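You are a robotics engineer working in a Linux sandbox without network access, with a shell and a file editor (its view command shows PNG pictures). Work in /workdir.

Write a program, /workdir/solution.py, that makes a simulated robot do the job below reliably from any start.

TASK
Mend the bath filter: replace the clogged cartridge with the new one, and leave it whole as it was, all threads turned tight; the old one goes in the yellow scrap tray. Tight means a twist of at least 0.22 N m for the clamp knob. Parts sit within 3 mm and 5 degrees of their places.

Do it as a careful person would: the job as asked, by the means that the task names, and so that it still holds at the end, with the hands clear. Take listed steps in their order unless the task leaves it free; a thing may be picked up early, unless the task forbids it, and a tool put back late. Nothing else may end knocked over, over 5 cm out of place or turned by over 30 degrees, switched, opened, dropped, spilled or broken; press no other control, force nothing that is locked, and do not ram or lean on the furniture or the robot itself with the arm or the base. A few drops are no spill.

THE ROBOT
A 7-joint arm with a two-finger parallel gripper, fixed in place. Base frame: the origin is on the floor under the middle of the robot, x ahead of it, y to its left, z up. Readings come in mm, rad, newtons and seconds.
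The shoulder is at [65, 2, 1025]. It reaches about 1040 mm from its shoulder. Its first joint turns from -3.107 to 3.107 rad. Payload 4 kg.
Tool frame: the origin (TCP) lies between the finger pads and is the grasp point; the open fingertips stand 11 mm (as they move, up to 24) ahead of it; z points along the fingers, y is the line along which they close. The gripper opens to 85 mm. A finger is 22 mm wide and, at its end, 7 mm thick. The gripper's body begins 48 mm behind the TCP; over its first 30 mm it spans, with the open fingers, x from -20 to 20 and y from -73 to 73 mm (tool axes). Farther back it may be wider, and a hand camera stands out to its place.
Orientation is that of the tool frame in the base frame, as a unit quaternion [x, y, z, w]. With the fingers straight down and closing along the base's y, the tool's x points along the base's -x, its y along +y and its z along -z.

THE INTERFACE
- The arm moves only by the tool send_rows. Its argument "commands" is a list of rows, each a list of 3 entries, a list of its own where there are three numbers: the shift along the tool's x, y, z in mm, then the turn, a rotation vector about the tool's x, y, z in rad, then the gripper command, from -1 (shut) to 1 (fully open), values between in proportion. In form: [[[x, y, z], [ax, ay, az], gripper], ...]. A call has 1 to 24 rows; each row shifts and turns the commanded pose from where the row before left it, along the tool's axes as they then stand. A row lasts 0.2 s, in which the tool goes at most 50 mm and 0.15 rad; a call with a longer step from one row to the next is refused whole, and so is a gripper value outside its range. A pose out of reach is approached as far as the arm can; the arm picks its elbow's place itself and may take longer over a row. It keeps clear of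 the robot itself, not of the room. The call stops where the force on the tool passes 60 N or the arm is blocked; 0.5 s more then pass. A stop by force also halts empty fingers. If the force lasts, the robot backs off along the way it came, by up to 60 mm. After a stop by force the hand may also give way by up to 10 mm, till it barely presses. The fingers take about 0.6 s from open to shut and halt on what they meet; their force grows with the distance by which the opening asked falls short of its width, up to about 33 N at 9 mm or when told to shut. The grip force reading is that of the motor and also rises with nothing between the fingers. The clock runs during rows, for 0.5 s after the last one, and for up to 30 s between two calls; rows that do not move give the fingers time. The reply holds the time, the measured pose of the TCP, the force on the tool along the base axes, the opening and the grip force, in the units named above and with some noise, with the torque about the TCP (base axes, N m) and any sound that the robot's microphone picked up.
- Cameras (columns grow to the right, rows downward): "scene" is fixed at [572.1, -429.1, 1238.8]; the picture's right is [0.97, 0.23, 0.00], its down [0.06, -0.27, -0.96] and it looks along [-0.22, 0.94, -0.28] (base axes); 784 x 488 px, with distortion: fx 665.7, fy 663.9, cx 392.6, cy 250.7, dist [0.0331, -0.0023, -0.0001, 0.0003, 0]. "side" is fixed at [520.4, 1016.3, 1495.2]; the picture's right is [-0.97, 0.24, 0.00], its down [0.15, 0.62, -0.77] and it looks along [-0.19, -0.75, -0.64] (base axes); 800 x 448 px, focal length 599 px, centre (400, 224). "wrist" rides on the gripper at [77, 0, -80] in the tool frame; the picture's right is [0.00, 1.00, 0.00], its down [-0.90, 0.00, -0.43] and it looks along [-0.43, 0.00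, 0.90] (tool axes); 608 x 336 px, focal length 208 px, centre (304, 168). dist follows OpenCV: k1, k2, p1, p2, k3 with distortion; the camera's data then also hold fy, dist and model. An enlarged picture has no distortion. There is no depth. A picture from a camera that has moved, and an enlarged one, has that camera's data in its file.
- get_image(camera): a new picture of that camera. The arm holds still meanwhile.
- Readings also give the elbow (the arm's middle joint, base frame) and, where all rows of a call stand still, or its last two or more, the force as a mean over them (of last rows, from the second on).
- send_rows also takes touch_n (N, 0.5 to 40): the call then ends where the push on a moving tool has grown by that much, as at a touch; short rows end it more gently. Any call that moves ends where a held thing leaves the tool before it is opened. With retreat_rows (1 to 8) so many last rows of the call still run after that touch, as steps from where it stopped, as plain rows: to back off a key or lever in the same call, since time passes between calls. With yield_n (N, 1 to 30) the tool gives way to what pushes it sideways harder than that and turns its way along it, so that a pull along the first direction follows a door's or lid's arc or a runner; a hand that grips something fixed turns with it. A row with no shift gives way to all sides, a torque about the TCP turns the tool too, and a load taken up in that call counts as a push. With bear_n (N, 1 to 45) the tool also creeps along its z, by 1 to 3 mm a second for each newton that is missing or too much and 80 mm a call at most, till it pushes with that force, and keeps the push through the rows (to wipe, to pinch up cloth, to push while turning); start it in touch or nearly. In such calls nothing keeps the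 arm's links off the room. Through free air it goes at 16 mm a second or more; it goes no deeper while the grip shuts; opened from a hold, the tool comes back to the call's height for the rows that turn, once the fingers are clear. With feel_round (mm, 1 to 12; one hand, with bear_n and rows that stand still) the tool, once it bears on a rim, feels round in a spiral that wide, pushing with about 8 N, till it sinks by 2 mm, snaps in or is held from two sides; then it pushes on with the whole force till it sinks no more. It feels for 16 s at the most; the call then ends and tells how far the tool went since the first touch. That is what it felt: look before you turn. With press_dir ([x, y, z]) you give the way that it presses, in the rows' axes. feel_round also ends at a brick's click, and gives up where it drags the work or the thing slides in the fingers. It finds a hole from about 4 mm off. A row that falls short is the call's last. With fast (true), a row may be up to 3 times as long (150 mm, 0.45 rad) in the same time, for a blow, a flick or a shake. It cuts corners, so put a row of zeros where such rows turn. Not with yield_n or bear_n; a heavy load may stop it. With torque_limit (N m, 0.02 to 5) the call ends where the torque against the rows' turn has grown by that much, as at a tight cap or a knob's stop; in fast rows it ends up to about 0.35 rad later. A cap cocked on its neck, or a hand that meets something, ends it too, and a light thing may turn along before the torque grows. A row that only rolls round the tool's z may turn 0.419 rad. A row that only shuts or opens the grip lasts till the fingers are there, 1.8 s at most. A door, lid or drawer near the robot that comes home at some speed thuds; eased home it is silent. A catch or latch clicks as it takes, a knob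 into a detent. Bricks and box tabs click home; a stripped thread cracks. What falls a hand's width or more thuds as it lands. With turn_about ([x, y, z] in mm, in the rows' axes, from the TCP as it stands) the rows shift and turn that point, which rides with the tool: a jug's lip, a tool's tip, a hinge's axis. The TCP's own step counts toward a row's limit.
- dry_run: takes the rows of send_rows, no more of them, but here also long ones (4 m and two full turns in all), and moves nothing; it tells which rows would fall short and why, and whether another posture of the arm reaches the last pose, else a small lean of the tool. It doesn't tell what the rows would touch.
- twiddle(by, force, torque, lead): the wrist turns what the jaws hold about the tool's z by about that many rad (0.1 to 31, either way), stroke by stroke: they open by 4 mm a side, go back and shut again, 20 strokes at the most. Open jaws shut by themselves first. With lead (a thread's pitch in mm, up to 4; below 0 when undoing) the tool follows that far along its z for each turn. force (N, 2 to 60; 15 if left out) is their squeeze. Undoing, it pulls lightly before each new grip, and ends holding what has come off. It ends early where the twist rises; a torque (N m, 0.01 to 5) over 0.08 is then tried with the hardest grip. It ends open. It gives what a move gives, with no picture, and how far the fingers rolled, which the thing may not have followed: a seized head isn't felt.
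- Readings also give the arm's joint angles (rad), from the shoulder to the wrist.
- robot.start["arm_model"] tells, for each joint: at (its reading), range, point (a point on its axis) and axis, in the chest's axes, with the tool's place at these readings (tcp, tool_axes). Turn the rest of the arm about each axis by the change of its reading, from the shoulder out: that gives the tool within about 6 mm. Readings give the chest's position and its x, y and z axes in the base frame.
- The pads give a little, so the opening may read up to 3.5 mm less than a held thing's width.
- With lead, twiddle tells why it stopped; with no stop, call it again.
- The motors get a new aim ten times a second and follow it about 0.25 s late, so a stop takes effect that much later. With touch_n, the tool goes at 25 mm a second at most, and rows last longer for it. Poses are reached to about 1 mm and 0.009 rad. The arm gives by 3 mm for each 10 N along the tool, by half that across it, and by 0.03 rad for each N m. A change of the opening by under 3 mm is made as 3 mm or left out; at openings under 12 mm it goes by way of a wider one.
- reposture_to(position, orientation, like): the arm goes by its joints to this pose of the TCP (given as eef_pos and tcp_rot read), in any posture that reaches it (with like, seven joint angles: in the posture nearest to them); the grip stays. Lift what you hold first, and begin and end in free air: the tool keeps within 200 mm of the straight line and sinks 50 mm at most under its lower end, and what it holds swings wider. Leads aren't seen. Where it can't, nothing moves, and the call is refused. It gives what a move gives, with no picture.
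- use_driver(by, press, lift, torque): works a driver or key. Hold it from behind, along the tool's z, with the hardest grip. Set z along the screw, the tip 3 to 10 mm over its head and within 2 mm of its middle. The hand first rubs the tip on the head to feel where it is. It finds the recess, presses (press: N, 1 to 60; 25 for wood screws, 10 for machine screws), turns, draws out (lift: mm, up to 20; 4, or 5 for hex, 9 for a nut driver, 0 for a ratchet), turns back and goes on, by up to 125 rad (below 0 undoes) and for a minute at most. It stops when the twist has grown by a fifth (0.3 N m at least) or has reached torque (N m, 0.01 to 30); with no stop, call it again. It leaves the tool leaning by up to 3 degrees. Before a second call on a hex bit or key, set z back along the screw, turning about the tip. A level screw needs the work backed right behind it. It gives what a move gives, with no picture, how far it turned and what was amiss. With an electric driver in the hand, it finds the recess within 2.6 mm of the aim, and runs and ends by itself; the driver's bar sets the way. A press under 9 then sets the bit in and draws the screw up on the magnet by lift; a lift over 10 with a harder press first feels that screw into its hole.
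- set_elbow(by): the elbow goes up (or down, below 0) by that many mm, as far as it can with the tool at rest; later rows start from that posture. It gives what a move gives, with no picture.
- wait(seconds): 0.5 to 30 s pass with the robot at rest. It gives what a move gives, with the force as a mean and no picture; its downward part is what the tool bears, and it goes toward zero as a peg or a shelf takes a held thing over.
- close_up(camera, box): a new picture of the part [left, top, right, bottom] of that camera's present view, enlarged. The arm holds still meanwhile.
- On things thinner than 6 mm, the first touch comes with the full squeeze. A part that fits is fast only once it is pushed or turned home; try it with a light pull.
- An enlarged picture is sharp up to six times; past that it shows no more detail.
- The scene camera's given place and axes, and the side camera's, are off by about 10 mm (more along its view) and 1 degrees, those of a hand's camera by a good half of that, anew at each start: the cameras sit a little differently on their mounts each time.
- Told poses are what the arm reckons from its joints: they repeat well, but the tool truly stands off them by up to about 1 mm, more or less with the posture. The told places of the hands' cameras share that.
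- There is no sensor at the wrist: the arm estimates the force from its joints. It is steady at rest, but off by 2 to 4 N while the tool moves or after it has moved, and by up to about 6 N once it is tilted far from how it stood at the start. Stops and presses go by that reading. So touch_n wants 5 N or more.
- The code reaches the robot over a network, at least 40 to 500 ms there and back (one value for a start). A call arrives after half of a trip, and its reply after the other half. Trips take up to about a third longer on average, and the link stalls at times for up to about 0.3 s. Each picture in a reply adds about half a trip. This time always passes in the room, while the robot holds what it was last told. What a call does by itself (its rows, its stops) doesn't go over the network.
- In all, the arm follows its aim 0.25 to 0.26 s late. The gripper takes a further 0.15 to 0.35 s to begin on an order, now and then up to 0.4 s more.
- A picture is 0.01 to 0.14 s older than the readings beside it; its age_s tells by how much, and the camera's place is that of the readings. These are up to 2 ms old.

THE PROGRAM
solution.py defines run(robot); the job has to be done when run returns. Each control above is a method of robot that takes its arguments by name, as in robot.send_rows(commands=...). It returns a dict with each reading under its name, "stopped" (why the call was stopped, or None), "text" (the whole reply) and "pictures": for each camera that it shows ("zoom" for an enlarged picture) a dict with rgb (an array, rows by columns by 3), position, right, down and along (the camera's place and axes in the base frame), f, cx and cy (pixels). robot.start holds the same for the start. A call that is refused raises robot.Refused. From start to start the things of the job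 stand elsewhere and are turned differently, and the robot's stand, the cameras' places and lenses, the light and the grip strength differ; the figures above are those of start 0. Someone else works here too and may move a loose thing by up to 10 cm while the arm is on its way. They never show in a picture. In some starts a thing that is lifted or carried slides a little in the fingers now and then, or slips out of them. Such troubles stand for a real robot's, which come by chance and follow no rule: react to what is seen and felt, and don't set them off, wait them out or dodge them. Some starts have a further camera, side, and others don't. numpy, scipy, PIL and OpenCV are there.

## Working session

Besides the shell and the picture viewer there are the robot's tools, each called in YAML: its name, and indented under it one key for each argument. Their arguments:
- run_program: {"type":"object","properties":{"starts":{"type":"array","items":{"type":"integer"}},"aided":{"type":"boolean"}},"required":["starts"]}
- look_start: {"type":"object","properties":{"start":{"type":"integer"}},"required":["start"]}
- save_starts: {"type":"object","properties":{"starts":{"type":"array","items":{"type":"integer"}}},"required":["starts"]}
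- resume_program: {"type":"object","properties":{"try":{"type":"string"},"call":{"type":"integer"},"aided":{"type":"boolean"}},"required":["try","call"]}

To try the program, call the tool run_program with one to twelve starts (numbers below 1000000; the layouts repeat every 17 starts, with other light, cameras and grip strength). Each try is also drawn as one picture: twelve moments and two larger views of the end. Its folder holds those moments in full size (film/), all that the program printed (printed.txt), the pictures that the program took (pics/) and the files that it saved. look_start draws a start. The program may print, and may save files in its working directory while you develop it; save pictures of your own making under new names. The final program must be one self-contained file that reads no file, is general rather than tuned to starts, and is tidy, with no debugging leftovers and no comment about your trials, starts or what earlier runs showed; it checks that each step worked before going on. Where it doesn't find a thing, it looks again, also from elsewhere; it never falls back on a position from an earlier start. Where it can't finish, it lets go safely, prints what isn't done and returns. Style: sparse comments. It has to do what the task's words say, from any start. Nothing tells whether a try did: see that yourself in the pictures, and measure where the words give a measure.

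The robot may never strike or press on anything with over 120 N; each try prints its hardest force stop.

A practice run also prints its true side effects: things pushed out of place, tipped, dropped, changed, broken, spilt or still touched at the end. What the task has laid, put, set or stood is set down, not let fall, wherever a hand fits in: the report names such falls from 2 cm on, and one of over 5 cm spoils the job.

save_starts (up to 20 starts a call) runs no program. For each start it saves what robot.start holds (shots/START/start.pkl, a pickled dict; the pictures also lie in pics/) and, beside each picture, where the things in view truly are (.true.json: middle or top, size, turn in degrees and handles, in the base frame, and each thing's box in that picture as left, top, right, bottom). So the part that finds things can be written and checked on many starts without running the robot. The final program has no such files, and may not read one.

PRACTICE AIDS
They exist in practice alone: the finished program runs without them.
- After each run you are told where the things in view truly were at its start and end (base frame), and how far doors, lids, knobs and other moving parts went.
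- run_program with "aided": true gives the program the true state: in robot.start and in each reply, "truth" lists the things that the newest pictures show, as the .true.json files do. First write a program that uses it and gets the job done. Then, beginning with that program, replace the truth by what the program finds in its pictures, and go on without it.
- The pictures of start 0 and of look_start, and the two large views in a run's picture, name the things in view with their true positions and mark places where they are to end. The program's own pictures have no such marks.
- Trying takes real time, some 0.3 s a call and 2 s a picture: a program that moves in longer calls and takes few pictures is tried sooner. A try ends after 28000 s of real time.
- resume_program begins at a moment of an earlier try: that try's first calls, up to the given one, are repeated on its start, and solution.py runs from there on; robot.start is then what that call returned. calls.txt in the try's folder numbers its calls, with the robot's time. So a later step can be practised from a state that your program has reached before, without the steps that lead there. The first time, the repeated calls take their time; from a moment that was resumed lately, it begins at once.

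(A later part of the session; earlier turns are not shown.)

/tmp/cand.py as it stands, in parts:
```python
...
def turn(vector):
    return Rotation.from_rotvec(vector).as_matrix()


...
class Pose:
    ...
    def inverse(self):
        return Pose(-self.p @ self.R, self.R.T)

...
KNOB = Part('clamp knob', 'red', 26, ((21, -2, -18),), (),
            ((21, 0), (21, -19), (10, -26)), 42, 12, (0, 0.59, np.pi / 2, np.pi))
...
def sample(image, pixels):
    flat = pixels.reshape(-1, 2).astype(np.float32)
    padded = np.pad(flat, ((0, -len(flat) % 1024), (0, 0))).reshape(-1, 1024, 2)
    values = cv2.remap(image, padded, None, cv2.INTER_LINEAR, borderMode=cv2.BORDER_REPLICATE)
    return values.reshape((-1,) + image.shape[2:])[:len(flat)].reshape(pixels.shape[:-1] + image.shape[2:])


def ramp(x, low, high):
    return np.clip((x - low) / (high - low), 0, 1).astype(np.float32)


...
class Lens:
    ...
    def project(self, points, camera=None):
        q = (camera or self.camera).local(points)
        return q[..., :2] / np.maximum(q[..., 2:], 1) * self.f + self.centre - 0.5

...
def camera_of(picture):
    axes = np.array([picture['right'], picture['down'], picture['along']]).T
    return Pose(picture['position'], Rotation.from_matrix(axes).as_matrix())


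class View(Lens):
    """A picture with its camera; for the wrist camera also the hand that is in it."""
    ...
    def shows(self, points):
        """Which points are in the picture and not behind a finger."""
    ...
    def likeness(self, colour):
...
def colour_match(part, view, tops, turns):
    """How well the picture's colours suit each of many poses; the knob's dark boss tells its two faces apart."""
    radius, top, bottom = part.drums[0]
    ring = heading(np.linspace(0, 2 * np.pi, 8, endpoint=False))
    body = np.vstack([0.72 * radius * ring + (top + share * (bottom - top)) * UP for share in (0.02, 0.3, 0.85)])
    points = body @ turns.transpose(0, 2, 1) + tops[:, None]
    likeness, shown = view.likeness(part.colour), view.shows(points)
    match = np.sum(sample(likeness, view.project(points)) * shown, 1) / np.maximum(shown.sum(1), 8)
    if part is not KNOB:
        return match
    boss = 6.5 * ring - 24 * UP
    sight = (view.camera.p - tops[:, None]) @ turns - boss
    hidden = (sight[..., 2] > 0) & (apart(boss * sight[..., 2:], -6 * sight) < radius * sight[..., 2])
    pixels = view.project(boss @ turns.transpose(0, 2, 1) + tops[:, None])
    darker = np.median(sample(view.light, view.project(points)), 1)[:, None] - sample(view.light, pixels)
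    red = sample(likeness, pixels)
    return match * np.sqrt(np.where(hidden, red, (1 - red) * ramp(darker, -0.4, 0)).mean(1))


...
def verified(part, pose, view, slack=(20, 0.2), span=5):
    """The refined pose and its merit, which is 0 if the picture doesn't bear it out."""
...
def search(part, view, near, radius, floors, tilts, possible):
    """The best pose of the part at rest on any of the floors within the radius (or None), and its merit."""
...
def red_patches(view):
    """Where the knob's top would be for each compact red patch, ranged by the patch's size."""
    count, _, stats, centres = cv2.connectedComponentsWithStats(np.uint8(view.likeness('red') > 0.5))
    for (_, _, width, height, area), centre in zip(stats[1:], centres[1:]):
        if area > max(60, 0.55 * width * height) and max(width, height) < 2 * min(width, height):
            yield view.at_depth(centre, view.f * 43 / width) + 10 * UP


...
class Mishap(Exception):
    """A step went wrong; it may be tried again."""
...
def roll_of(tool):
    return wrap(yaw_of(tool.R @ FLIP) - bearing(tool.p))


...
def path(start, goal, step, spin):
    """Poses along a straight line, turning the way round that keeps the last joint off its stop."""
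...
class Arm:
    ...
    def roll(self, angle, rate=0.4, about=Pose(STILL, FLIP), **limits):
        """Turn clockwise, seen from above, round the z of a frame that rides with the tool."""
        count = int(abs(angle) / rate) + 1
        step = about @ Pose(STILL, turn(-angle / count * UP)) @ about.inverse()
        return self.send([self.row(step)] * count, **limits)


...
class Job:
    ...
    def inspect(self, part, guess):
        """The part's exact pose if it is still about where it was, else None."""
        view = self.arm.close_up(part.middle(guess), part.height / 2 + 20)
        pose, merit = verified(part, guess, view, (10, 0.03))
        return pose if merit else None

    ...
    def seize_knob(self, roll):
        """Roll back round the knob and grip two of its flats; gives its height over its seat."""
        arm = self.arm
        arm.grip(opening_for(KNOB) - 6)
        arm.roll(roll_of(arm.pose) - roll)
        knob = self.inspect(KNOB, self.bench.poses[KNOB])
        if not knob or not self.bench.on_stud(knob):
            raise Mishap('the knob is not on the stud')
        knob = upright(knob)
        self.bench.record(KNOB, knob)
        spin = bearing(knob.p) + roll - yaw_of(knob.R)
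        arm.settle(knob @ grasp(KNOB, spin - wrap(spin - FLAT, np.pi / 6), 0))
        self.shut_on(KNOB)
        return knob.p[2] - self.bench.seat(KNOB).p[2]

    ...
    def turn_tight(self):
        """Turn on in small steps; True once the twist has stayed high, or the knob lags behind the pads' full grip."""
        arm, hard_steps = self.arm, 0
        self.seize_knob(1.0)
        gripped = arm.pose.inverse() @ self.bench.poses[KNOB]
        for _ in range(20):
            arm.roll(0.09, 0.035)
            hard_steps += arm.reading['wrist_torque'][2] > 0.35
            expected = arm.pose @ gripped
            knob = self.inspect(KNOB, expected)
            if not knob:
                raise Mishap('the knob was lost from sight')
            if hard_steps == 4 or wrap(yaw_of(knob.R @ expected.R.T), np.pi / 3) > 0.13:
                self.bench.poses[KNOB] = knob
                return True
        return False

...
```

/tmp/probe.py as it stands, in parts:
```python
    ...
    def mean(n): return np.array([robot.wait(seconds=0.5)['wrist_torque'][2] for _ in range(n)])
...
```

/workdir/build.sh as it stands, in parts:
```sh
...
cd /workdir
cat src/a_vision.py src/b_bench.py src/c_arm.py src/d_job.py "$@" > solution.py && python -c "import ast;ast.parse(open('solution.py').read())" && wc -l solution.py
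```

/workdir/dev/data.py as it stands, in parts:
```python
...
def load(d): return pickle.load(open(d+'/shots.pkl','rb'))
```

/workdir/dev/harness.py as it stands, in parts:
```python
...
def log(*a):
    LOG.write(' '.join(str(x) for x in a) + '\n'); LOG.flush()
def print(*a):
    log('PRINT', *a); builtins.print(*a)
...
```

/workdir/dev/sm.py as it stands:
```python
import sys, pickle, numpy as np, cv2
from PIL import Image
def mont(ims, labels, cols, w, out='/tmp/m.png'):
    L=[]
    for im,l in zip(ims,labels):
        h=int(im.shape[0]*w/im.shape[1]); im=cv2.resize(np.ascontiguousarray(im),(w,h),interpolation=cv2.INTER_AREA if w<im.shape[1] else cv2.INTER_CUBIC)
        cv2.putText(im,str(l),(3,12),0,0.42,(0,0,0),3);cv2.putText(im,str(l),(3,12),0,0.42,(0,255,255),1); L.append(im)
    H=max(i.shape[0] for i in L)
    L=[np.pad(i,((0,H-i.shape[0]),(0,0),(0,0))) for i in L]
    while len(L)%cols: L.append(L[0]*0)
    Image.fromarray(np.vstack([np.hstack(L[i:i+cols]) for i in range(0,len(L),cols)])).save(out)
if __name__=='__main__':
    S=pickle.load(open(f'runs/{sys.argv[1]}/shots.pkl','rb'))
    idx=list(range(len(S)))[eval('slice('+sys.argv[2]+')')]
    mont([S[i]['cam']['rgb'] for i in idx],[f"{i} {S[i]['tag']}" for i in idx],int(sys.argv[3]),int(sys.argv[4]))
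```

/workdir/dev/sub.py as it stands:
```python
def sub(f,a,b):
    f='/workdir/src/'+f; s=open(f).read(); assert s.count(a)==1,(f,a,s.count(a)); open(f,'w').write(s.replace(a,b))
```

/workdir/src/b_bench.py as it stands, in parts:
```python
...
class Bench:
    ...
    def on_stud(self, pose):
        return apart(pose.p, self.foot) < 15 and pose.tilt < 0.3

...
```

```bash
cd /workdir; L=runs/035_start609/log.txt; grep -n FOOT $L; n=$(grep -n "^start_thread" $L | head -1 | cut -d: -f1); sed -n "$((n-22)),$((n+110))p" $L | cut -c1-190
```

```text
40:FOOT [565.5, 381.3, 761.1] mount [5.235, -7.97, 3.667, -0.002, 0.001, 0.015] gains [1.0, 1.021, 1.039] ERR [-0.5, -0.7, 1.1] tilt 0 yaw -45.0
   #317 dry every row is in reach
   #318 send 11  t 437.0 [231.1, 654.6, 960.8] F [0.0, -0.6, 0.3] -0.08 o 63.2 0.0 j [1.3, 1.0, -0.0, 0.4, 0.0, 1.7, 0.0] 
   #319 send 8 {'touch_n': 12} t 443.3 [233.8, 664.6, 820.7] F [0.4, 0.2, 0.4] 0.04 o 63.2 0.0 j [1.3, 1.1, -0.0, 0.7, 0.0, 1.3, 0.0] 
   #320 pic83 {'camera': 'wrist', 'box': [209, 153, 382, 248]}
 -> inspect clamp knob P[233.5, 664.8, 787.5]/0.3 ERR [0.5, -0.1, 1.5] tilt 0 yaw -89.0 m0.00c0.92 m0.72c0.96 m1.00c1.00
   #321 send 1  t 444.6 [232.5, 664.7, 820.9] F [0.6, -0.3, -0.9] -0.04 o 63.2 0.1 j [1.3, 1.1, -0.0, 0.7, 0.0, 1.3, 0.0] 
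   #322 send 1  t 445.6 [234.3, 665.3, 821.2] F [0.4, -0.3, -0.5] 0.03 o 63.2 0.1 j [1.3, 1.1, -0.0, 0.7, 0.0, 1.3, 0.0] 
   #323 pic84 {'camera': 'wrist', 'box': [208, 153, 381, 248]}
 -> inspect clamp knob P[233.6, 664.6, 787.4]/0.3 ERR [0.6, -0.3, 1.4] tilt 0 yaw -89.0 m0.72c0.96 m1.00c1.00 m1.00c1.00
   #324 send 2 {'touch_n': 8} t 447.9 [233.4, 664.9, 789.5] F [0.9, -0.3, 0.3] -0.05 o 63.2 0.0 j [1.3, 1.2, 0.0, 0.7, -0.0, 1.3, 0.0] 
   #325 pic85 {'camera': 'wrist', 'box': [187, 174, 402, 293]}
 -> inspect clamp knob P[233.3, 664.6, 787.3]/0.6 ERR [0.4, -0.3, 1.3] tilt 0 yaw -89.0 m1.00c1.00 m1.00c1.00 m0.99c1.00
   #326 send 1  t 449.2 [233.3, 664.4, 788.1] F [0.7, -0.7, 0.3] -0.01 o 63.2 0.0 j [1.3, 1.2, 0.0, 0.7, -0.0, 1.3, 0.0] 
   #327 send 1  t 450.1 [233.3, 664.2, 790.7] F [0.5, -1.1, -0.4] -0.13 o 63.2 0.1 j [1.3, 1.2, 0.0, 0.7, -0.0, 1.2, 0.0] 
   #328 send 1  t 452.2 [233.2, 664.6, 789.9] F [0.9, -1.3, -0.8] -0.16 o 40.5 23.8 j [1.3, 1.2, 0.0, 0.7, -0.0, 1.3, 0.0] 
lift clamp knob
   #329 pic86 {'camera': 'wrist', 'box': [187, 173, 402, 291]}
 -> check_hold clamp knob P[233.1, 664.9, 787.2]/1.0 ERR [0.3, 0.0, 1.2] tilt 0 yaw -89.0 m1.00c1.00 m1.00c1.00 m0.56c1.00
   #330 send 2  t 453.7 [233.1, 663.9, 815.7] F [-0.5, -0.1, -0.9] -0.38 o 40.5 23.9 j [1.3, 1.1, 0.0, 0.7, -0.0, 1.3, 0.0] 
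secure
   #331 pic87 {'camera': 'wrist', 'box': [186, 172, 401, 291]}
 -> check_hold clamp knob P[232.9, 664.5, 813.1]/1.0 ERR [0.1, -0.4, 1.1] tilt 0 yaw -89.0 m1.00c1.00 m1.00c1.00 m0.61c1.00
start_thread
bring_to_stud
carry ([565.8, 381.1, 956.1]) 0
   #332 dry every row is in reach
   #333 send 5  t 456.1 [228.6, 647.4, 983.2] F [-0.6, -0.2, -0.2] -0.08 o 40.5 23.8 j [1.3, 1.0, 0.0, 0.4, -0.0, 1.7, 0.0] 
secure
   #334 pic88 {'camera': 'wrist', 'box': [186, 172, 401, 291]}
 -> check_hold clamp knob P[229.0, 647.8, 981.1]/0.7 ERR [0.1, -0.2, 1.1] tilt 0 yaw -89.0 m0.99c1.00 m0.99c1.00 m0.68c1.00
   #335 send 11  t 459.6 [565.9, 381.1, 984.3] F [0.1, 0.4, 1.0] -0.04 o 40.5 23.7 j [0.6, 0.9, -0.3, 0.7, 0.2, 1.6, 1.9] 
   #336 send 1 {'touch_n': 12} t 460.5 [565.7, 380.9, 984.7] F [0.7, 0.5, -0.3] -0.11 o 40.5 24.0 j [0.6, 0.9, -0.3, 0.7, 0.2, 1.6, 1.9] 
 -> carry clamp knob P[565.8, 381.1, 982.1]/0.0 ERR [0.8, 0.1, 1.1] tilt 1 yaw -13.0
lower_over_stud P[565.8, 381.1, 955.1]/0.0 6.50
   #337 pic89 {'camera': 'wrist', 'box': [187, 172, 403, 292]}
 -> check_hold clamp knob P[565.5, 380.3, 982.1]/0.8 ERR [0.6, -0.8, 1.1] tilt 1 yaw -13.0 m0.76c0.76 m0.76c0.76 m0.00c0.85
   #338 send 1  t 461.9 [567.2, 381.9, 984.7] F [0.0, 0.0, -0.6] -0.08 o 40.5 23.7 j [0.6, 0.9, -0.3, 0.7, 0.2, 1.6, 1.9] 
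   #339 send 1  t 462.8 [565.8, 381.2, 984.9] F [0.1, 0.0, -0.9] -0.16 o 40.5 23.5 j [0.6, 0.9, -0.3, 0.7, 0.2, 1.6, 1.9] 
touch_down P[565.8, 381.1, 955.1]/0.0 10.00
   #340 send 2 {'touch_n': 6} t 464.8 [566.0, 381.4, 965.4] F [-0.1, 0.0, 0.6] 0.07 o 40.5 23.8 j [0.6, 0.9, -0.3, 0.7, 0.2, 1.5, 1.9] stopped in row 2: the force on the tool changed by as m
   #341 pic90 {'camera': 'wrist', 'box': [186, 173, 401, 292]}
 -> check_hold clamp knob P[565.6, 380.7, 962.0]/1.2 ERR [0.8, -1.3, 1.0] tilt 0 yaw -13.0 m0.71c0.72 m0.72c0.72 m0.72c0.72
 -> touch_down clamp knob True 
   #342 send 24 {'bear_n': 6} t 471.0 [565.0, 381.9, 964.7] F [1.5, -0.3, 5.6] 0.01 o 40.5 23.6 j [0.8, 0.9, 0.4, 0.8, -0.3, 1.5, -1.2] 
   #343 send 5 {'bear_n': 6} t 472.8 [565.2, 382.1, 964.6] F [1.3, 2.1, 3.6] 0.04 o 40.5 24.3 j [0.8, 0.9, 0.5, 0.8, -0.4, 1.5, -1.8] 
   #344 send 3  t 474.1 [565.2, 382.1, 964.6] F [1.5, 3.0, 1.6] 0.01 o 40.5 24.0 j [0.8, 0.9, 0.5, 0.8, -0.4, 1.5, -1.8] 
knob_is_free
   #345 send 3  t 475.4 [565.3, 382.1, 964.6] F [1.9, 3.3, -4.4] 0.03 o 40.5 24.1 j [0.8, 0.9, 0.5, 0.8, -0.4, 1.5, -1.8] 
   #346 send 3  t 476.7 [565.2, 382.1, 964.6] F [1.0, 2.6, 2.1] 0.02 o 40.5 23.6 j [0.8, 0.9, 0.5, 0.8, -0.4, 1.5, -1.8] 
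 -> knob_is_free clamp knob False 
   #347 pic91 {'camera': 'wrist', 'box': [187, 173, 400, 290]}
 -> check_hold clamp knob P[565.4, 381.0, 961.9]/0.8 ERR [0.3, -1.1, 0.9] tilt 0 yaw 118.0 m0.92c0.94 m0.91c0.94 m0.00c0.94
seize_knob 1.57
   #348 send 1  t 478.5 [564.6, 381.0, 963.1] F [-0.5, -0.1, 0.0] -0.2 o 56.7 0.0 j [0.8, 0.9, 0.5, 0.8, -0.4, 1.5, -1.8] 
   #349 send 9  t 482.4 [565.1, 381.0, 963.1] F [0.3, -0.4, -0.3] -0.08 o 56.7 0.0 j [0.4, 1.0, -0.9, 0.8, 0.7, 1.6, 1.3] 
   #350 pic92 {'camera': 'wrist', 'box': [185, 174, 403, 294]}
 -> inspect clamp knob None  m0.91c0.94 m0.00c0.94 m0.00c0.41
 !! seize_knob the knob is not on the stud
 !! refit_knob the knob is not on the stud
PRINT Mishap: the knob is not on the stud.
recover clamp knob
   #351 send 1  t 483.9 [565.0, 381.0, 963.2] F [0.3, -0.2, 0.4] -0.11 o 62.9 0.1 j [0.4, 1.0, -0.9, 0.8, 0.7, 1.6, 1.3] 
locate clamp knob [565.4, 381.04, 961.92]
   #352 send 1  t 484.8 [564.7, 380.6, 991.3] F [0.4, -0.6, 0.1] -0.18 o 62.9 0.1 j [0.4, 1.0, -0.9, 0.7, 0.7, 1.7, 1.3] 
   #353 send 12  t 487.9 [533.9, 357.9, 1131.2] F [0.4, 2.0, 1.8] -0.05 o 62.9 0.0 j [0.2, 0.5, -0.8, 1.1, 0.4, 1.3, -0.3] 
   #354 send 1  t 488.8 [533.5, 356.8, 1131.7] F [0.8, 1.6, 1.7] -0.08 o 62.9 0.0 j [0.2, 0.5, -0.8, 1.1, 0.4, 1.3, -0.3] 
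   #355 repo 0 {'position': [533.5185320962058, 356.8863172646116, 1131.1007879420538]} t 491.8 [533.6, 356.7, 1131.4] F [1.0, 0.3, -0.4] -0.09 o 62.9 0.1 j [0.7, 0.4, 0.0, 1.1, -0.0, 1.2, 0
   #356 send 1  t 493.1 [533.7, 356.7, 1131.3] F [0.9, 0.4, -0.2] -0.09 o 84.8 0.0 j [0.7, 0.4, 0.0, 1.1, -0.0, 1.2, 0.0] 
   #357 pic93 {'camera': 'wrist'}
   #358 pic94 {'camera': 'wrist', 'box': [242, 127, 354, 189]}
 -> spot clamp knob P[565.3, 381.1, 961.5]/0.0 ERR [0.3, -0.9, 0.5] tilt 0 yaw 118.0 m0.94c1.00 m0.00c1.00 m0.00c1.00
refit_knob clamp knob
approach clamp knob 1.57
   #359 send 1  t 497.1 [533.7, 356.7, 1131.3] F [0.8, 0.3, -0.3] -0.09 o 62.9 0.1 j [0.7, 0.4, 0.0, 1.1, -0.0, 1.2, 0.0] 
   #360 dry every row is in reach
   #361 send 13  t 500.7 [565.8, 381.4, 995.1] F [-0.6, -0.9, 1.5] -0.04 o 63.2 0.0 j [0.6, 0.9, -0.3, 0.7, 0.2, 1.6, 1.6] 
   #362 send 1 {'touch_n': 12} t 501.6 [565.6, 380.2, 995.4] F [-0.1, -0.6, 1.5] -0.04 o 62.9 0.0 j [0.6, 0.9, -0.3, 0.7, 0.2, 1.6, 1.6] 
   #363 pic95 {'camera': 'wrist', 'box': [209, 151, 383, 247]}
 -> inspect clamp knob P[565.2, 381.1, 961.5]/0.5 ERR [0.3, -1.0, 0.5] tilt 0 yaw 118.0 m0.00c1.00 m0.00c1.00 m0.97c0.97
   #364 send 1  t 502.9 [564.7, 381.3, 995.8] F [-0.1, -0.7, 1.4] -0.1 o 63.2 0.1 j [0.6, 0.9, -0.3, 0.7, 0.2, 1.6, 1.6] 
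   #365 send 1  t 503.8 [565.2, 381.6, 994.1] F [-0.4, -0.9, 1.4] 0.04 o 62.9 0.0 j [0.6, 0.9, -0.3, 0.7, 0.2, 1.6, 1.6] 
   #366 pic96 {'camera': 'wrist', 'box': [208, 153, 382, 249]}
 -> inspect clamp knob P[565.4, 381.0, 961.7]/0.5 ERR [0.5, -1.0, 0.7] tilt 0 yaw 118.0 m0.00c1.00 m0.97c0.97 m0.96c0.96
   #367 send 2 {'touch_n': 8} t 506.2 [564.9, 381.0, 963.3] F [0.3, 0.3, 1.8] -0.04 o 62.9 0.1 j [0.6, 0.9, -0.3, 0.8, 0.2, 1.5, 1.6] 
   #368 pic97 {'camera': 'wrist', 'box': [187, 174, 403, 294]}
 -> inspect clamp knob None  m0.97c0.97 m0.96c0.96 m0.00c0.41
 !! approach the clamp knob is not where it was
 !! refit_knob the clamp knob is not where it was
PRINT Mishap: the clamp knob is not where it was.
recover clamp knob
locate clamp knob [565.36, 381.02, 961.72]
   #369 send 1  t 507.5 [564.7, 380.5, 976.8] F [0.7, 0.6, 0.2] 0.0 o 62.9 0.0 j [0.6, 0.9, -0.3, 0.7, 0.2, 1.5, 1.6] 
   #370 send 13  t 510.8 [533.8, 356.5, 1131.2] F [0.0, 0.2, 0.5] -0.08 o 62.9 0.1 j [0.6, 0.4, 0.0, 1.1, -0.0, 1.2, 0.0] 
   #371 send 1  t 511.7 [533.7, 357.0, 1131.3] F [-0.2, 0.1, 0.5] -0.03 o 62.9 0.0 j [0.6, 0.4, 0.0, 1.1, -0.0, 1.2, 0.0] 
   #372 repo 0 {'position': [533.4792808366387, 356.87204489053346, 1131.1007879420538]} t 512.6 [533.7, 356.9, 1131.2] F [-0.2, 0.0, 0.4] -0.03 o 62.9 0.0 j [0.6, 0.4, 0.0, 1.1, -0.0, 1.2, 
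   #373 send 1  t 514.0 [533.7, 356.9, 1131.3] F [-0.5, 0.4, 0.9] -0.04 o 85.3 0.0 j [0.6, 0.4, 0.0, 1.1, -0.0, 1.2, 0.0] 
   #374 pic98 {'camera': 'wrist'}
   #375 pic99 {'camera': 'wrist', 'box': [242, 127, 355, 189]}
 -> spot clamp knob P[565.6, 381.7, 961.4]/0.0 ERR [0.6, -0.3, 0.4] tilt 0 yaw 118.0 m0.89c1.00 m0.00c1.00 m0.00c1.00
refit_knob clamp knob
approach clamp knob 1.57
   #376 send 1  t 517.9 [533.7, 356.9, 1131.3] F [-0.5, 0.4, 0.8] -0.04 o 62.9 0.0 j [0.6, 0.4, 0.0, 1.1, -0.0, 1.2, 0.0] 
   #377 dry every row is in reach
   #378 send 9  t 520.8 [565.8, 381.8, 995.2] F [0.5, -1.3, 1.2] -0.03 o 63.2 0.1 j [0.6, 0.9, -0.2, 0.7, 0.1, 1.6, 1.1] 
   #379 send 1 {'touch_n': 12} t 521.7 [565.8, 382.3, 995.3] F [0.1, -0.9, 1.3] 0.04 o 62.9 0.1 j [0.6, 0.9, -0.2, 0.7, 0.1, 1.6, 1.1] 
   #380 pic100 {'camera': 'wrist', 'box': [209, 153, 381, 248]}
 -> inspect clamp knob P[565.2, 381.2, 961.9]/0.2 ERR [0.3, -0.9, 0.9] tilt 0 yaw 118.0 m0.00c1.00 m0.00c1.00 m1.00c1.00
   #381 send 1  t 523.2 [565.0, 381.0, 995.5] F [0.9, -1.0, 0.7] -0.08 o 63.2 0.1 j [0.6, 0.9, -0.2, 0.7, 0.1, 1.6, 1.1] 
   #382 send 1  t 524.1 [565.0, 381.0, 995.0] F [1.0, -1.1, 0.8] -0.09 o 63.2 0.0 j [0.6, 0.9, -0.2, 0.7, 0.1, 1.6, 1.1] 
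   #383 pic101 {'camera': 'wrist', 'box': [209, 153, 383, 248]}
 -> inspect clamp knob P[565.3, 381.0, 961.6]/0.3 ERR [0.3, -1.1, 0.6] tilt 0 yaw 118.0 m0.00c1.00 m1.00c1.00 m1.00c1.00
   #384 send 2 {'touch_n': 8} t 526.5 [565.1, 380.9, 963.3] F [0.1, -0.6, 1.4] 0.09 o 62.9 0.0 j [0.6, 0.9, -0.2, 0.8, 0.1, 1.5, 1.1] 
   #385 pic102 {'camera': 'wrist', 'box': [186, 173, 403, 293]}
 -> inspect clamp knob P[565.2, 381.1, 961.6]/0.2 ERR [0.2, -0.9, 0.6] tilt 0 yaw 118.0 m1.00c1.00 m1.00c1.00 m0.98c0.98
seize_knob 1.57
   #386 send 1  t 528.1 [565.1, 380.9, 963.7] F [0.2, -0.7, 1.5] 0.1 o 56.7 0.0 j [0.6, 0.9, -0.2, 0.8, 0.1, 1.5, 1.1] 
   #387 send 2  t 529.4 [565.5, 380.5, 963.1] F [0.8, -0.1, -0.6] -0.17 o 56.7 0.2 j [0.6, 0.9, -0.2, 0.8, 0.2, 1.5, 1.5] 
   #388 pic103 {'camera': 'wrist', 'box': [186, 172, 403, 293]}
 -> inspect clamp knob None  m1.00c1.00 m0.98c0.98 m0.00c0.48
 !! seize_knob the knob is not on the stud
 !! refit_knob the knob is not on the stud
PRINT Mishap: the knob is not on the stud.
recover clamp knob
   #389 send 1  t 530.8 [565.5, 380.7, 964.1] F [0.7, 0.3, -0.6] 0.0 o 62.9 0.1 j [0.6, 0.9, -0.2, 0.8, 0.2, 1.5, 1.5] 
locate clamp knob [565.24, 381.07, 961.58]
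   #390 send 1  t 531.8 [564.6, 380.3, 976.0] F [0.4, -0.3, -1.1] -0.11 o 62.9 0.1 j [0.6, 0.9, -0.2, 0.7, 0.2, 1.5, 1.5] 
   #391 send 12  t 535.0 [533.9, 356.7, 1131.4] F [0.8, 1.3, 1.3] -0.06 o 62.9 0.0 j [0.6, 0.4, 0.0, 1.1, -0.0, 1.2, 0.0] 
   #392 send 1  t 535.9 [533.4, 357.5, 1130.6] F [0.9, 1.0, 1.0] -0.04 o 62.9 0.1 j [0.7, 0.4, 0.0, 1.1, -0.0, 1.2, 0.0] 
   #393 repo 0 {'position': [533.3597435744452, 356.9127759939793, 1131.1007879420538]} t 536.9 [533.0, 356.7, 1131.4] F [0.7, 1.6, 0.6] -0.29 o 62.9 0.0 j [0.7, 0.4, 0.0, 1.1, -0.0, 1.2, 0.
   #394 send 1  t 537.8 [534.0, 356.7, 1130.5] F [0.3, 1.2, 0.4] -0.2 o 62.9 0.0 j [0.6, 0.4, 0.0, 1.1, -0.0, 1.2, 0.0] 
   #395 send 1  t 539.1 [533.9, 356.8, 1131.4] F [0.3, 1.4, 0.1] -0.2 o 84.8 0.0 j [0.6, 0.4, 0.0, 1.1, -0.0, 1.2, 0.0] 
   #396 pic104 {'camera': 'wrist'}
   #397 pic105 {'camera': 'wrist', 'box': [243, 127, 355, 189]}
```

```bash
cd /workdir; ls runs/035_start609/pics | grep png | grep -v ^000 | sed -n '89,92p;97p;102,103p;108p' | tr '\n' ' '; python - <<'EOF'
import sys,glob,numpy as np
sys.path.insert(0,'/workdir/dev')
from sm import mont
from PIL import Image
fs=[f for f in sorted(glob.glob('/workdir/runs/035_start609/pics/*.png')) if not f.split('/')[-1].startswith('000')]
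idx=[89,90,91,92,96,97,102,103]
ims=[np.array(Image.open(fs[i-1]).convert('RGB')) for i in idx]
for i,im in zip(idx,ims):
    h,w,_=im.shape; print(i, im[h//2-30:h//2+10,w//2-20:w//2+20].mean((0,1)).round())
mont(ims,[f'pic{i}' for i in idx],4,420)
EOF
```

```text
378_zoom.png 382_zoom.png 389_zoom.png 392_zoom.png 411_zoom.png 428_zoom.png 432_zoom.png 451_zoom.png 89 [205. 122. 119.]
90 [227. 142. 139.]
91 [204.  55.  47.]
92 [222. 150. 147.]
96 [217. 119. 115.]
97 [231. 160. 157.]
102 [213. 103.  98.]
103 [223. 147. 144.]
```

View /tmp/m.png

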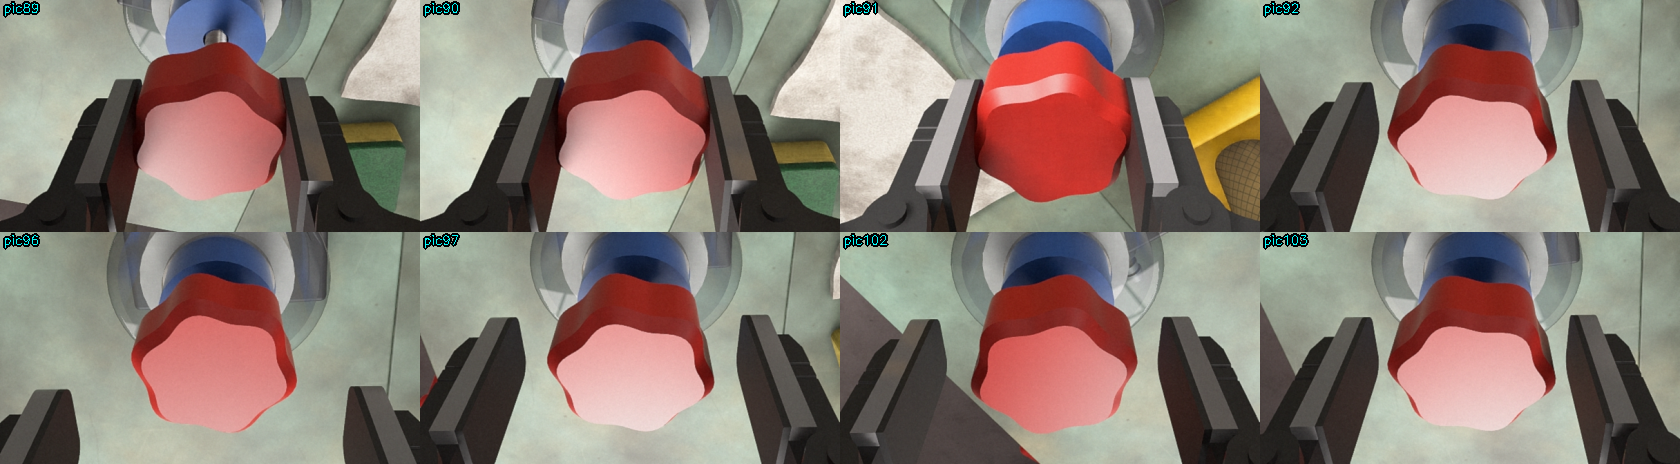

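```bash
cd /workdir; cat > dev/glare.py <<'EOF'
import glob,re,numpy as np
rows=[]
for d in sorted(glob.glob('/workdir/runs/03[1235]_*')+glob.glob('/workdir/runs/029_*')):
    try: L=open(d+'/log.txt').read().split('\n')
    except Exception: continue
    pic=0; best={}
    for l in L:
        m=re.search(r'pic(\d+)',l)
        if m and l.startswith('   #'): pic=int(m.group(1))
        m=re.match(r' -> (inspect|check_hold) (clamp knob|filter bowl|new cartridge|clogged cartridge)',l)
        if m:
            c=[float(x) for x in re.findall(r'c(\d\.\d\d)',l)]
            if not c: continue
            v=c[-1] if m.group(1)=='inspect' else max(c)
            if 'None' in l and v<0.3: continue
            k=m.group(2)
            if k not in best or v<best[k][0]: best[k]=(v,pic,'None' in l)
    rows.append((d.split('/')[-1],best))
for k in ('clamp knob','filter bowl','new cartridge','clogged cartridge'):
    r=sorted((b[k],d) for d,b in rows if k in b)
    print(k,len(r),[(d,*b) for b,d in r[:9]])
EOF
python dev/glare.py; cat dev/cast.py | head -40; ls shots | wc -l; cat dev/findtest.py
```

```text
clamp knob 48 [('035_start609', 0.41, 92, True), ('035_start612', 0.51, 107, False), ('032_start11', 0.52, 51, False), ('031_start203', 0.55, 112, False), ('032_start16', 0.56, 37, False), ('033_start413', 0.57, 40, False), ('032_start14', 0.63, 156, False), ('033_start414', 0.71, 95, False), ('032_start7', 0.73, 36, False)]
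filter bowl 44 [('035_start605', 0.88, 44, False), ('033_start414', 0.88, 47, False), ('031_start209', 0.88, 81, False), ('031_start301', 0.88, 81, False), ('033_start422', 0.9, 49, False), ('033_start415', 0.9, 85, False), ('033_start413', 0.91, 47, False), ('031_start304', 0.91, 48, False), ('032_start7', 0.91, 51, False)]
new cartridge 42 [('032_start401', 0.72, 97, True), ('035_start603', 0.85, 75, False), ('032_start8', 0.86, 88, False), ('035_start606', 0.88, 63, False), ('035_start609', 0.88, 66, False), ('035_start608', 0.88, 70, False), ('031_start209', 0.88, 71, False), ('031_start305', 0.88, 71, False), ('035_start610', 0.88, 76, False)]
clogged cartridge 42 [('033_start418', 0.38, 51, True), ('031_start309', 0.87, 53, False), ('031_start308', 0.88, 51, False), ('031_start307', 0.88, 52, False), ('033_start416', 0.88, 63, False), ('035_start604', 0.89, 53, False), ('035_start607', 0.89, 54, False), ('033_start411', 0.89, 55, False), ('033_start421', 0.89, 58, False)]
import sys, json, glob, re, os, numpy as np, cv2
sys.path.insert(0,'/workdir')
from PIL import Image
import solution as S
def pic(f):
    j=json.load(open(f[:-4]+'.json')); j['rgb']=np.array(Image.open(f).convert('RGB')); return j
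seen={}
for d in sorted(glob.glob('runs/*_start*')):
    s=int(d.split('start')[1])
    if os.path.exists(d+'/pics/000_wrist.png') and len(glob.glob(d+'/pics/*_wrist.png'))>9: seen[s]=d
def gw(rgb):
    l=np.log(rgb); return l[1]-(l[0]+l[2])/2, l[0]-l[2]
for s,d in sorted(seen.items()):
    fs=sorted(glob.glob(d+'/pics/*_wrist.png'))
    out=[]
    for f in (fs[0],fs[1],fs[7],fs[9]):
        im=pic(f)['rgb'].astype(float)
        m=np.zeros(im.shape[:2],bool); m[290:,100:170]=1; m[290:,438:508]=1
        px=im[m].mean(0)
        out.append('%5.1f %6.3f %6.3f'%(px.mean(),*gw(px)))
    print(s, d[5:8], ' | '.join(out))
17
import sys,pickle,json,numpy as np
sys.path[:0]=['dev','src']
exec(open('src/a_vision.py').read()+open('src/b_bench.py').read())
SHOULDER=np.array([65,2,1025.])
np.set_printoptions(suppress=True,linewidth=170)
for i in range(17):
    s=pickle.load(open(f'shots/{i}/start.pkl','rb'))
    T={t['name']:t for t in json.load(open(f'shots/{i}/pics/000_scene.true.json'))['things']}
    k=np.array(T['clamp knob']['centre'])+[0,0,13]
    for c in s['pictures']:
        v=View(s['pictures'][c])
        print(i,c,[(np.round(p-k),has_blue_under(v,p)) for p in red_patches(v) if np.linalg.norm(p-SHOULDER)<1100])
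```

```bash
cd /workdir; cat > dev/gl2.py <<'EOF'
import sys,glob,re,json,numpy as np,cv2,importlib.util
sys.path.insert(0,'/workdir/dev')
from sm import mont
from PIL import Image
sp=importlib.util.spec_from_file_location('sol', sys.argv[1]); S=importlib.util.module_from_spec(sp); sys.modules['sol']=S; sp.loader.exec_module(S)
C=[('035_start609',97),('035_start612',107),('032_start11',51),('031_start203',112),('032_start16',37),('033_start413',40),('032_start14',156),('033_start414',95)]
ims=[];labs=[];lk=[]
for d,i in C:
    fs=[f for f in sorted(glob.glob(f'/workdir/runs/{d}/pics/*.png')) if not f.split('/')[-1].startswith('000')]
    g=np.array(eval(re.search(r'gains (\[.*?\])',open(f'/workdir/runs/{d}/log.txt').read()).group(1)))
    f=fs[i-1]; p=json.load(open(f[:-3]+'json')); p['rgb']=np.array(Image.open(f).convert('RGB'))
    v=S.View(p,gains=g); h,w=v.light.shape
    for y in (0.5,0.65,0.78):
        print(d,[(v.rgb[int(y*h),int(x*w)].round().astype(int).tolist(), round(float(-v.green[int(y*h),int(x*w)]),3), round(float(v.warm[int(y*h),int(x*w)]),3)) for x in (0.42,0.58)])
    ims.append(p['rgb']); labs.append(f'{d} {i}'); lk.append(np.uint8(np.dstack([v.likeness('red')*255]*3)))
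mont(ims[:4]+lk[:4]+ims[4:]+lk[4:],labs[:4]*2+labs[4:]*2,4,380)
EOF
python dev/gl2.py /tmp/cand.py
```

```text
035_start609 [([235, 171, 170], 0.152, 0.306), ([234, 169, 169], 0.155, 0.31)]
035_start609 [([237, 190, 191], 0.108, 0.204), ([236, 192, 193], 0.102, 0.192)]
035_start609 [([238, 211, 212], 0.061, 0.11), ([236, 212, 213], 0.053, 0.099)]
035_start612 [([255, 168, 169], 0.201, 0.389), ([253, 191, 196], 0.145, 0.247)]
035_start612 [([254, 196, 198], 0.132, 0.239), ([254, 227, 231], 0.061, 0.091)]
035_start612 [([254, 224, 228], 0.07, 0.106), ([253, 253, 255], 0.004, -0.007)]
032_start11 [([72, 69, 74], 0.046, -0.027), ([71, 68, 73], 0.054, -0.032)]
032_start11 [([77, 39, 40], 0.29, 0.563), ([63, 17, 16], 0.486, 1.051)]
032_start11 [([104, 30, 27], 0.481, 1.11), ([74, 18, 17], 0.53, 1.136)]
031_start203 [([133, 36, 32], 0.528, 1.23), ([132, 47, 44], 0.437, 0.968)]
031_start203 [([253, 255, 255], -0.003, -0.007), ([253, 250, 252], 0.007, 0.003)]
031_start203 [([246, 254, 247], -0.028, -0.001), ([236, 238, 233], -0.016, 0.012)]
032_start16 [([255, 183, 186], 0.168, 0.301), ([255, 175, 178], 0.188, 0.345)]
032_start16 [([255, 204, 209], 0.119, 0.191), ([255, 197, 200], 0.133, 0.23)]
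032_start16 [([255, 226, 231], 0.068, 0.095), ([255, 213, 219], 0.097, 0.146)]
033_start413 [([255, 177, 180], 0.181, 0.335), ([255, 184, 187], 0.166, 0.295)]
033_start413 [([255, 206, 211], 0.113, 0.18), ([255, 209, 214], 0.107, 0.166)]
033_start413 [([255, 233, 239], 0.056, 0.063), ([255, 236, 241], 0.045, 0.056)]
032_start14 [([255, 171, 168], 0.183, 0.399), ([255, 165, 162], 0.199, 0.432)]
032_start14 [([255, 197, 195], 0.119, 0.254), ([255, 192, 190], 0.132, 0.282)]
032_start14 [([254, 217, 216], 0.073, 0.156), ([255, 212, 210], 0.086, 0.184)]
033_start414 [([247, 161, 159], 0.196, 0.419), ([246, 149, 147], 0.23, 0.49)]
033_start414 [([246, 181, 180], 0.141, 0.3), ([245, 168, 167], 0.177, 0.368)]
033_start414 [([248, 204, 203], 0.09, 0.191), ([247, 188, 187], 0.127, 0.266)]
```

View /tmp/m.png

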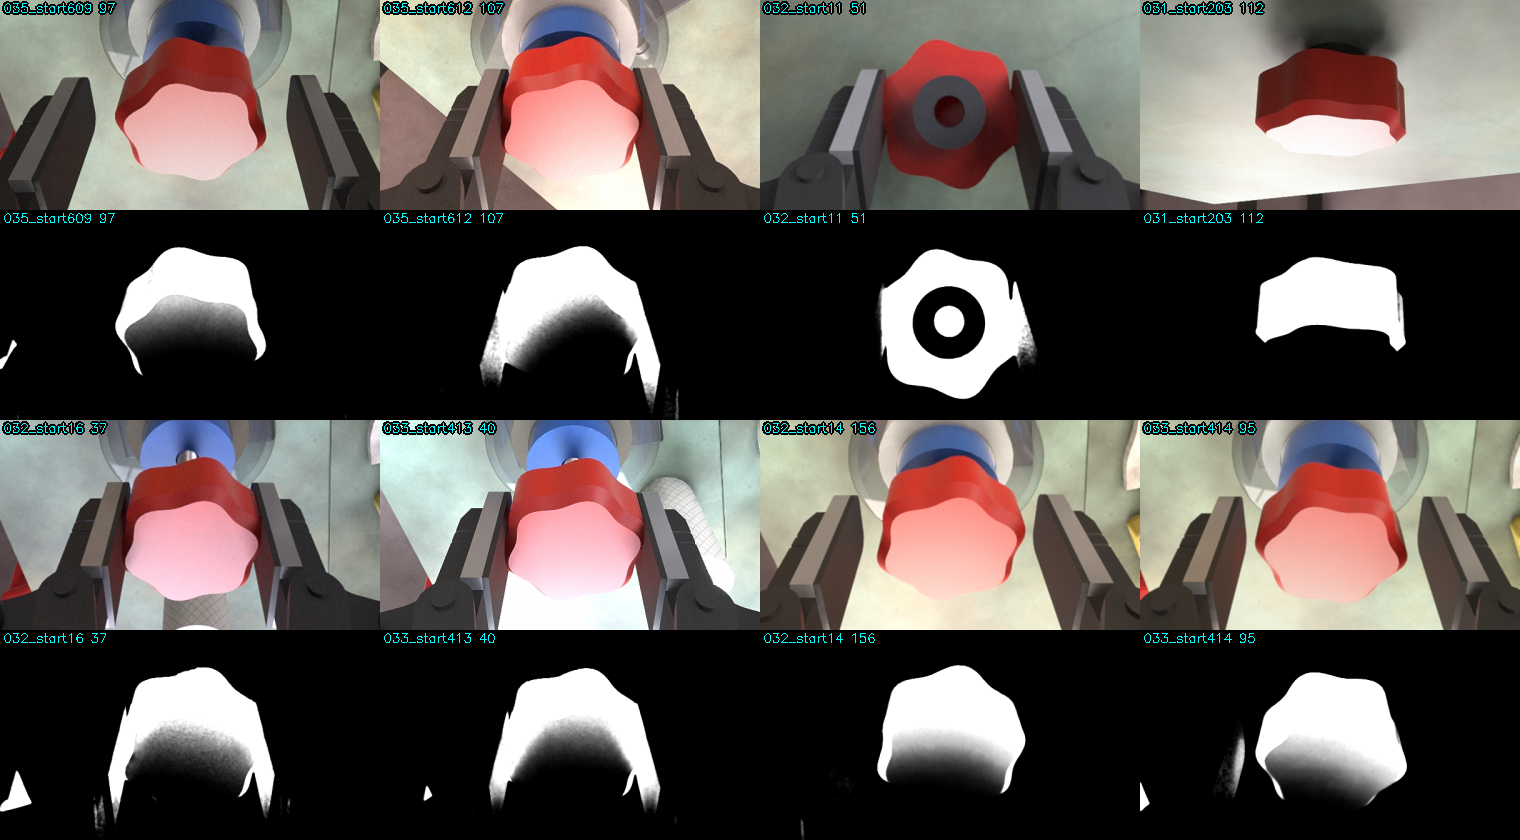

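```bash
cd /workdir; cp /tmp/cand.py /tmp/cand_old.py; cat > /tmp/t.py <<'EOF'
import sys; sys.path.insert(0,'dev')
from sub import sub
sub('a_vision.py', '''    likeness, shown = view.likeness(part.colour), view.shows(points)
    match = np.sum(sample(likeness, view.project(points)) * shown, 1) / np.maximum(shown.sum(1), 8)
    if part is not KNOB:
        return match
''', '''    likeness, weight = view.likeness(part.colour), view.shows(points)
    alike, light = (sample(image, view.project(points)) for image in (likeness, view.light))
    if part is KNOB:    # glare on its glossy top says little against it
        weight = weight * (1 - 0.85 * ramp(light, 5.0, 5.25) * (1 - alike))
    match = np.sum(alike * weight, 1) / np.maximum(weight.sum(1), 8)
    if part is not KNOB:
        return match
''')
sub('a_vision.py', "np.median(sample(view.light, view.project(points)), 1)[:, None]", "np.median(light, 1)[:, None]")
sub('d_job.py', '''        arm.roll(roll_of(arm.pose) - roll)
        knob = self.inspect(KNOB, self.bench.poses[KNOB])
        if not knob or not self.bench.on_stud(knob):
''', '''        for angle in (roll, 0):
            arm.roll(roll_of(arm.pose) - angle)
            knob = self.inspect(KNOB, self.bench.poses[KNOB])
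            if knob:
                break
        if not knob or not self.bench.on_stud(knob):
''')
sub('d_job.py', '''            knob = self.inspect(KNOB, expected)
            if not knob:
                raise Mishap('the knob was lost from sight')
            if hard_steps''', '''            knob = self.inspect(KNOB, expected) or expected
            if hard_steps''')
EOF
python /tmp/t.py; cat src/a_vision.py src/b_bench.py src/c_arm.py src/d_job.py > /tmp/cand.py
cat > dev/gl3.py <<'EOF'
import sys,glob,re,json,numpy as np,cv2,importlib.util
from multiprocessing import Pool
from PIL import Image
cv2.setNumThreads(1)
def load(f,n):
    sp=importlib.util.spec_from_file_location(n,f); S=importlib.util.module_from_spec(sp); sys.modules[n]=S; sp.loader.exec_module(S); return S
A,B=load('/tmp/cand_old.py','a'),load('/tmp/cand.py','b')
def job(x):
    d,i,p0,yaw,op=x
    fs=[f for f in sorted(glob.glob(f'{d}/pics/*.png')) if not f.split('/')[-1].startswith('000')]
    m=re.search(r'mount (\[.*?\]) gains (\[.*?\])',open(d+'/log.txt').read()); mount,g=(np.array(eval(y)) for y in m.groups())
    f=fs[i-1]; p=json.load(open(f[:-3]+'json')); p['rgb']=np.array(Image.open(f).convert('RGB')); out=[]
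    for S in (A,B):
        eye=S.Pose([77,0,-80],np.array([[0,1,0],[-.9,0,-.43],[-.43,0,.9]]).T)
        v=S.View(p,mount,g,S.camera_of(p)@eye.inverse(),op)
        pose,merit=S.verified(S.KNOB,S.Pose(p0,S.turn(np.radians(yaw)*S.UP)),v,(10,0.03))
        out+= [round(float(merit),2), round(float(S.colour_match(S.KNOB,v,pose.p[None],pose.R[None])[0]),2)]
    return out,d.split('/')[-1],i
J=[]
for d in sorted(glob.glob('/workdir/runs/03[1235]_*')):
    pic=0;op=85;last=None
    for l in open(d+'/log.txt'):
        m=re.search(r'pic(\d+)',l)
        if m and l.startswith('   #'): pic=int(m.group(1))
        m=re.search(r' o ([\d.]+) ',l)
        if m: op=float(m.group(1))
        m=re.match(r' -> (inspect|check_hold) clamp knob (P(\[.*?\])/([\d.]+).*yaw (\S+)|None)',l)
        if m:
            if m.group(3): last=(eval(m.group(3)),float(m.group(5))) if float(m.group(4))<5 else None
            c=[float(x) for x in re.findall(r'c(\d\.\d\d)',l)]; v=c[-1] if m.group(1)=='inspect' else max(c)
            if last and v<0.75: J.append((d,pic,*last,op))
with Pool(4) as P: R=P.map(job,J)
print(len(R)); 
for r in sorted(R,key=lambda r:r[0][3])[:16]: print(r)
print('lowest new merits',sorted(r[0][2] for r in R)[:12])
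EOF
OMP_NUM_THREADS=1 python dev/gl3.py; cat dev/srch2.py | head -50
```

```text
38
([0.0, 0.0, 0.0, 0.0], '031_start211', 83)
([0.0, 0.0, 0.0, 0.0], '033_start418', 86)
([0.0, 0.41, 0.6, 0.68], '035_start609', 92)
([0.0, 0.43, 0.6, 0.69], '035_start609', 97)
([0.71, 0.71, 0.72, 0.72], '032_start14', 26)
([0.0, 0.47, 0.64, 0.73], '035_start609', 121)
([0.0, 0.48, 0.66, 0.73], '035_start609', 145)
([0.0, 0.49, 0.66, 0.74], '035_start609', 103)
([0.0, 0.48, 0.65, 0.74], '035_start609', 109)
([0.0, 0.48, 0.66, 0.74], '035_start609', 127)
([0.0, 0.49, 0.67, 0.74], '035_start609', 133)
([0.46, 0.51, 0.68, 0.75], '035_start609', 139)
([0.46, 0.51, 0.68, 0.76], '035_start609', 115)
([0.73, 0.73, 0.78, 0.78], '032_start7', 36)
([0.51, 0.55, 0.73, 0.79], '032_start16', 37)
([0.37, 0.52, 0.56, 0.79], '035_start612', 107)
lowest new merits [0.0, 0.0, 0.54, 0.56, 0.59, 0.6, 0.6, 0.64, 0.65, 0.65, 0.66, 0.66]
import sys,glob,pickle,time,numpy as np
exec(open('src/a_vision.py').read()+open('src/b_bench.py').read())
ANY_TILT = tuple(np.arange(0.3, 3, 0.3))
PARTS={p.name:p for p in (KNOB,BOWL,OLD,NEW)}
f,foot,n=sys.argv[1],np.array(eval(sys.argv[2])),int(sys.argv[3])
S=pickle.load(open(f'runs/{f}/searches.pkl','rb'))
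S=[s for s in S if s['part']=='filter bowl']
for i,s in enumerate(S[:n]):
    t=s['truth']; part=BOWL
    v=View(s['view'],np.zeros(6),1.0,Pose(*s['hand']),s['opening'])
    near,radius,floors,tilts=s['args']
    if sys.argv[4]=='odd': floors=np.r_[floors,floors[0]+np.array([65,90,115])]; tilts=ANY_TILT
    t0=time.time()
    out,m=search(part,v,near,radius,floors,tilts,lambda p,fl:np.ones(len(p),bool) if fl==floors[0] else apart(p,foot)<130)
    print(i,round(s['view']['f']),len(tilts),t['centre'],t['tilt'],'->',out and (np.round(part.middle(out)-t['centre'],1).tolist(),round(np.degrees(out.tilt))),f'{m:.2f} {time.time()-t0:.1f}s')
```

```bash
cd /workdir; for x in "031_start211 83" "033_start418 86"; do set -- $x; grep -A22 "pic$2 " runs/$1/log.txt | grep -- "->\|PRINT" | cut -c1-150 | head -3; grep -B400 "pic$2 " runs/$1/log.txt | grep "inspect clamp knob P" | tail -1 | cut -c1-100; done
cat > dev/gl4.py <<'EOF'
import sys,glob,re,json,numpy as np,cv2,importlib.util
from multiprocessing import Pool
from PIL import Image
cv2.setNumThreads(1)
sp=importlib.util.spec_from_file_location('s','/tmp/cand.py'); S=importlib.util.module_from_spec(sp); sys.modules['s']=S; sp.loader.exec_module(S)
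def job(d):
    L=open(d+'/log.txt').read(); m=re.search(r'FOOT .*gains (\[.*?\])',L)
    if not m: return []
    g=np.array(eval(m.group(1))); n0=len(re.findall(r'pic\d+',L[:m.start()]))
    fs=[f for f in sorted(glob.glob(f'{d}/pics/*.png')) if not f.split('/')[-1].startswith('000')][n0-10:n0][1::2]
    out=[]
    for k,f in enumerate(fs):
        p=json.load(open(f[:-3]+'json')); p['rgb']=np.array(Image.open(f).convert('RGB'))
        v=S.View(p,gains=g)
        _,_,st,_=cv2.connectedComponentsWithStats(np.uint8(v.likeness('red')>0.5)); s=max(st[1:],key=lambda s:s[4])
        merit=max([S.verified(S.KNOB,S.Pose(t),v,(100,0.01))[1] for t in S.red_patches(v)] or [0])
        out.append((round(float(merit),2),round(s[4]/s[2]/s[3],2),k,f))
    return out
with Pool(4) as P: R=sum(P.map(job,sorted(glob.glob('/workdir/runs/03[1235]_*'))),[])
print(len(R))
for r in sorted(R)[:6]: print(r)
print()
for r in sorted(R,key=lambda r:r[1])[:6]: print(r)
EOF
OMP_NUM_THREADS=1 python dev/gl4.py
```

```text
 -> inspect clamp knob None  m0.00c0.92 m0.69c0.96 m0.00c0.00
PRINT Mishap: the clamp knob is not where it was.
 -> spot clamp knob P[470.7, 299.9, 783.0]/0.0 ERR [-0.3, -1.1, -3.0] tilt 0 yaw -120.0 m0.73c1.00 m0.78c1.00 m0.66c1.00
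 -> inspect clamp knob P[413.0, 338.1, 785.2]/0.2 ERR [-1.0, 0.1, -0.8] tilt 0 yaw -120.0 m1.00c1.00
 -> inspect clamp knob None  m0.00c0.92 m0.75c0.96 m0.00c0.00
PRINT Mishap: the clamp knob is not where it was.
 -> spot clamp knob P[444.5, 341.6, 784.1]/0.0 ERR [-0.5, -2.4, -1.9] tilt 0 yaw -112.0 m0.62c1.00 m0.68c1.00 m0.64c1.00
 -> inspect clamp knob P[366.2, 390.0, 785.4]/0.3 ERR [-0.8, 0.0, -0.6] tilt 0 yaw -112.0 m0.87c1.00
240
(0.96, np.float64(0.72), 0, '/workdir/runs/035_start608/pics/012_zoom.png')
(0.96, np.float64(0.74), 1, '/workdir/runs/033_start414/pics/014_zoom.png')
(0.97, np.float64(0.72), 0, '/workdir/runs/032_start14/pics/013_zoom.png')
(0.97, np.float64(0.74), 2, '/workdir/runs/032_start14/pics/021_zoom.png')
(0.98, np.float64(0.72), 0, '/workdir/runs/033_start411/pics/011_zoom.png')
(0.98, np.float64(0.72), 1, '/workdir/runs/032_start14/pics/017_zoom.png')

(1.0, np.float64(0.72), 0, '/workdir/runs/031_start301/pics/010_zoom.png')
(1.0, np.float64(0.72), 0, '/workdir/runs/031_start302/pics/012_zoom.png')
(0.97, np.float64(0.72), 0, '/workdir/runs/032_start14/pics/013_zoom.png')
(0.98, np.float64(0.72), 1, '/workdir/runs/032_start14/pics/017_zoom.png')
(1.0, np.float64(0.72), 0, '/workdir/runs/032_start15/pics/011_zoom.png')
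(1.0, np.float64(0.72), 0, '/workdir/runs/032_start7/pics/011_zoom.png')
```

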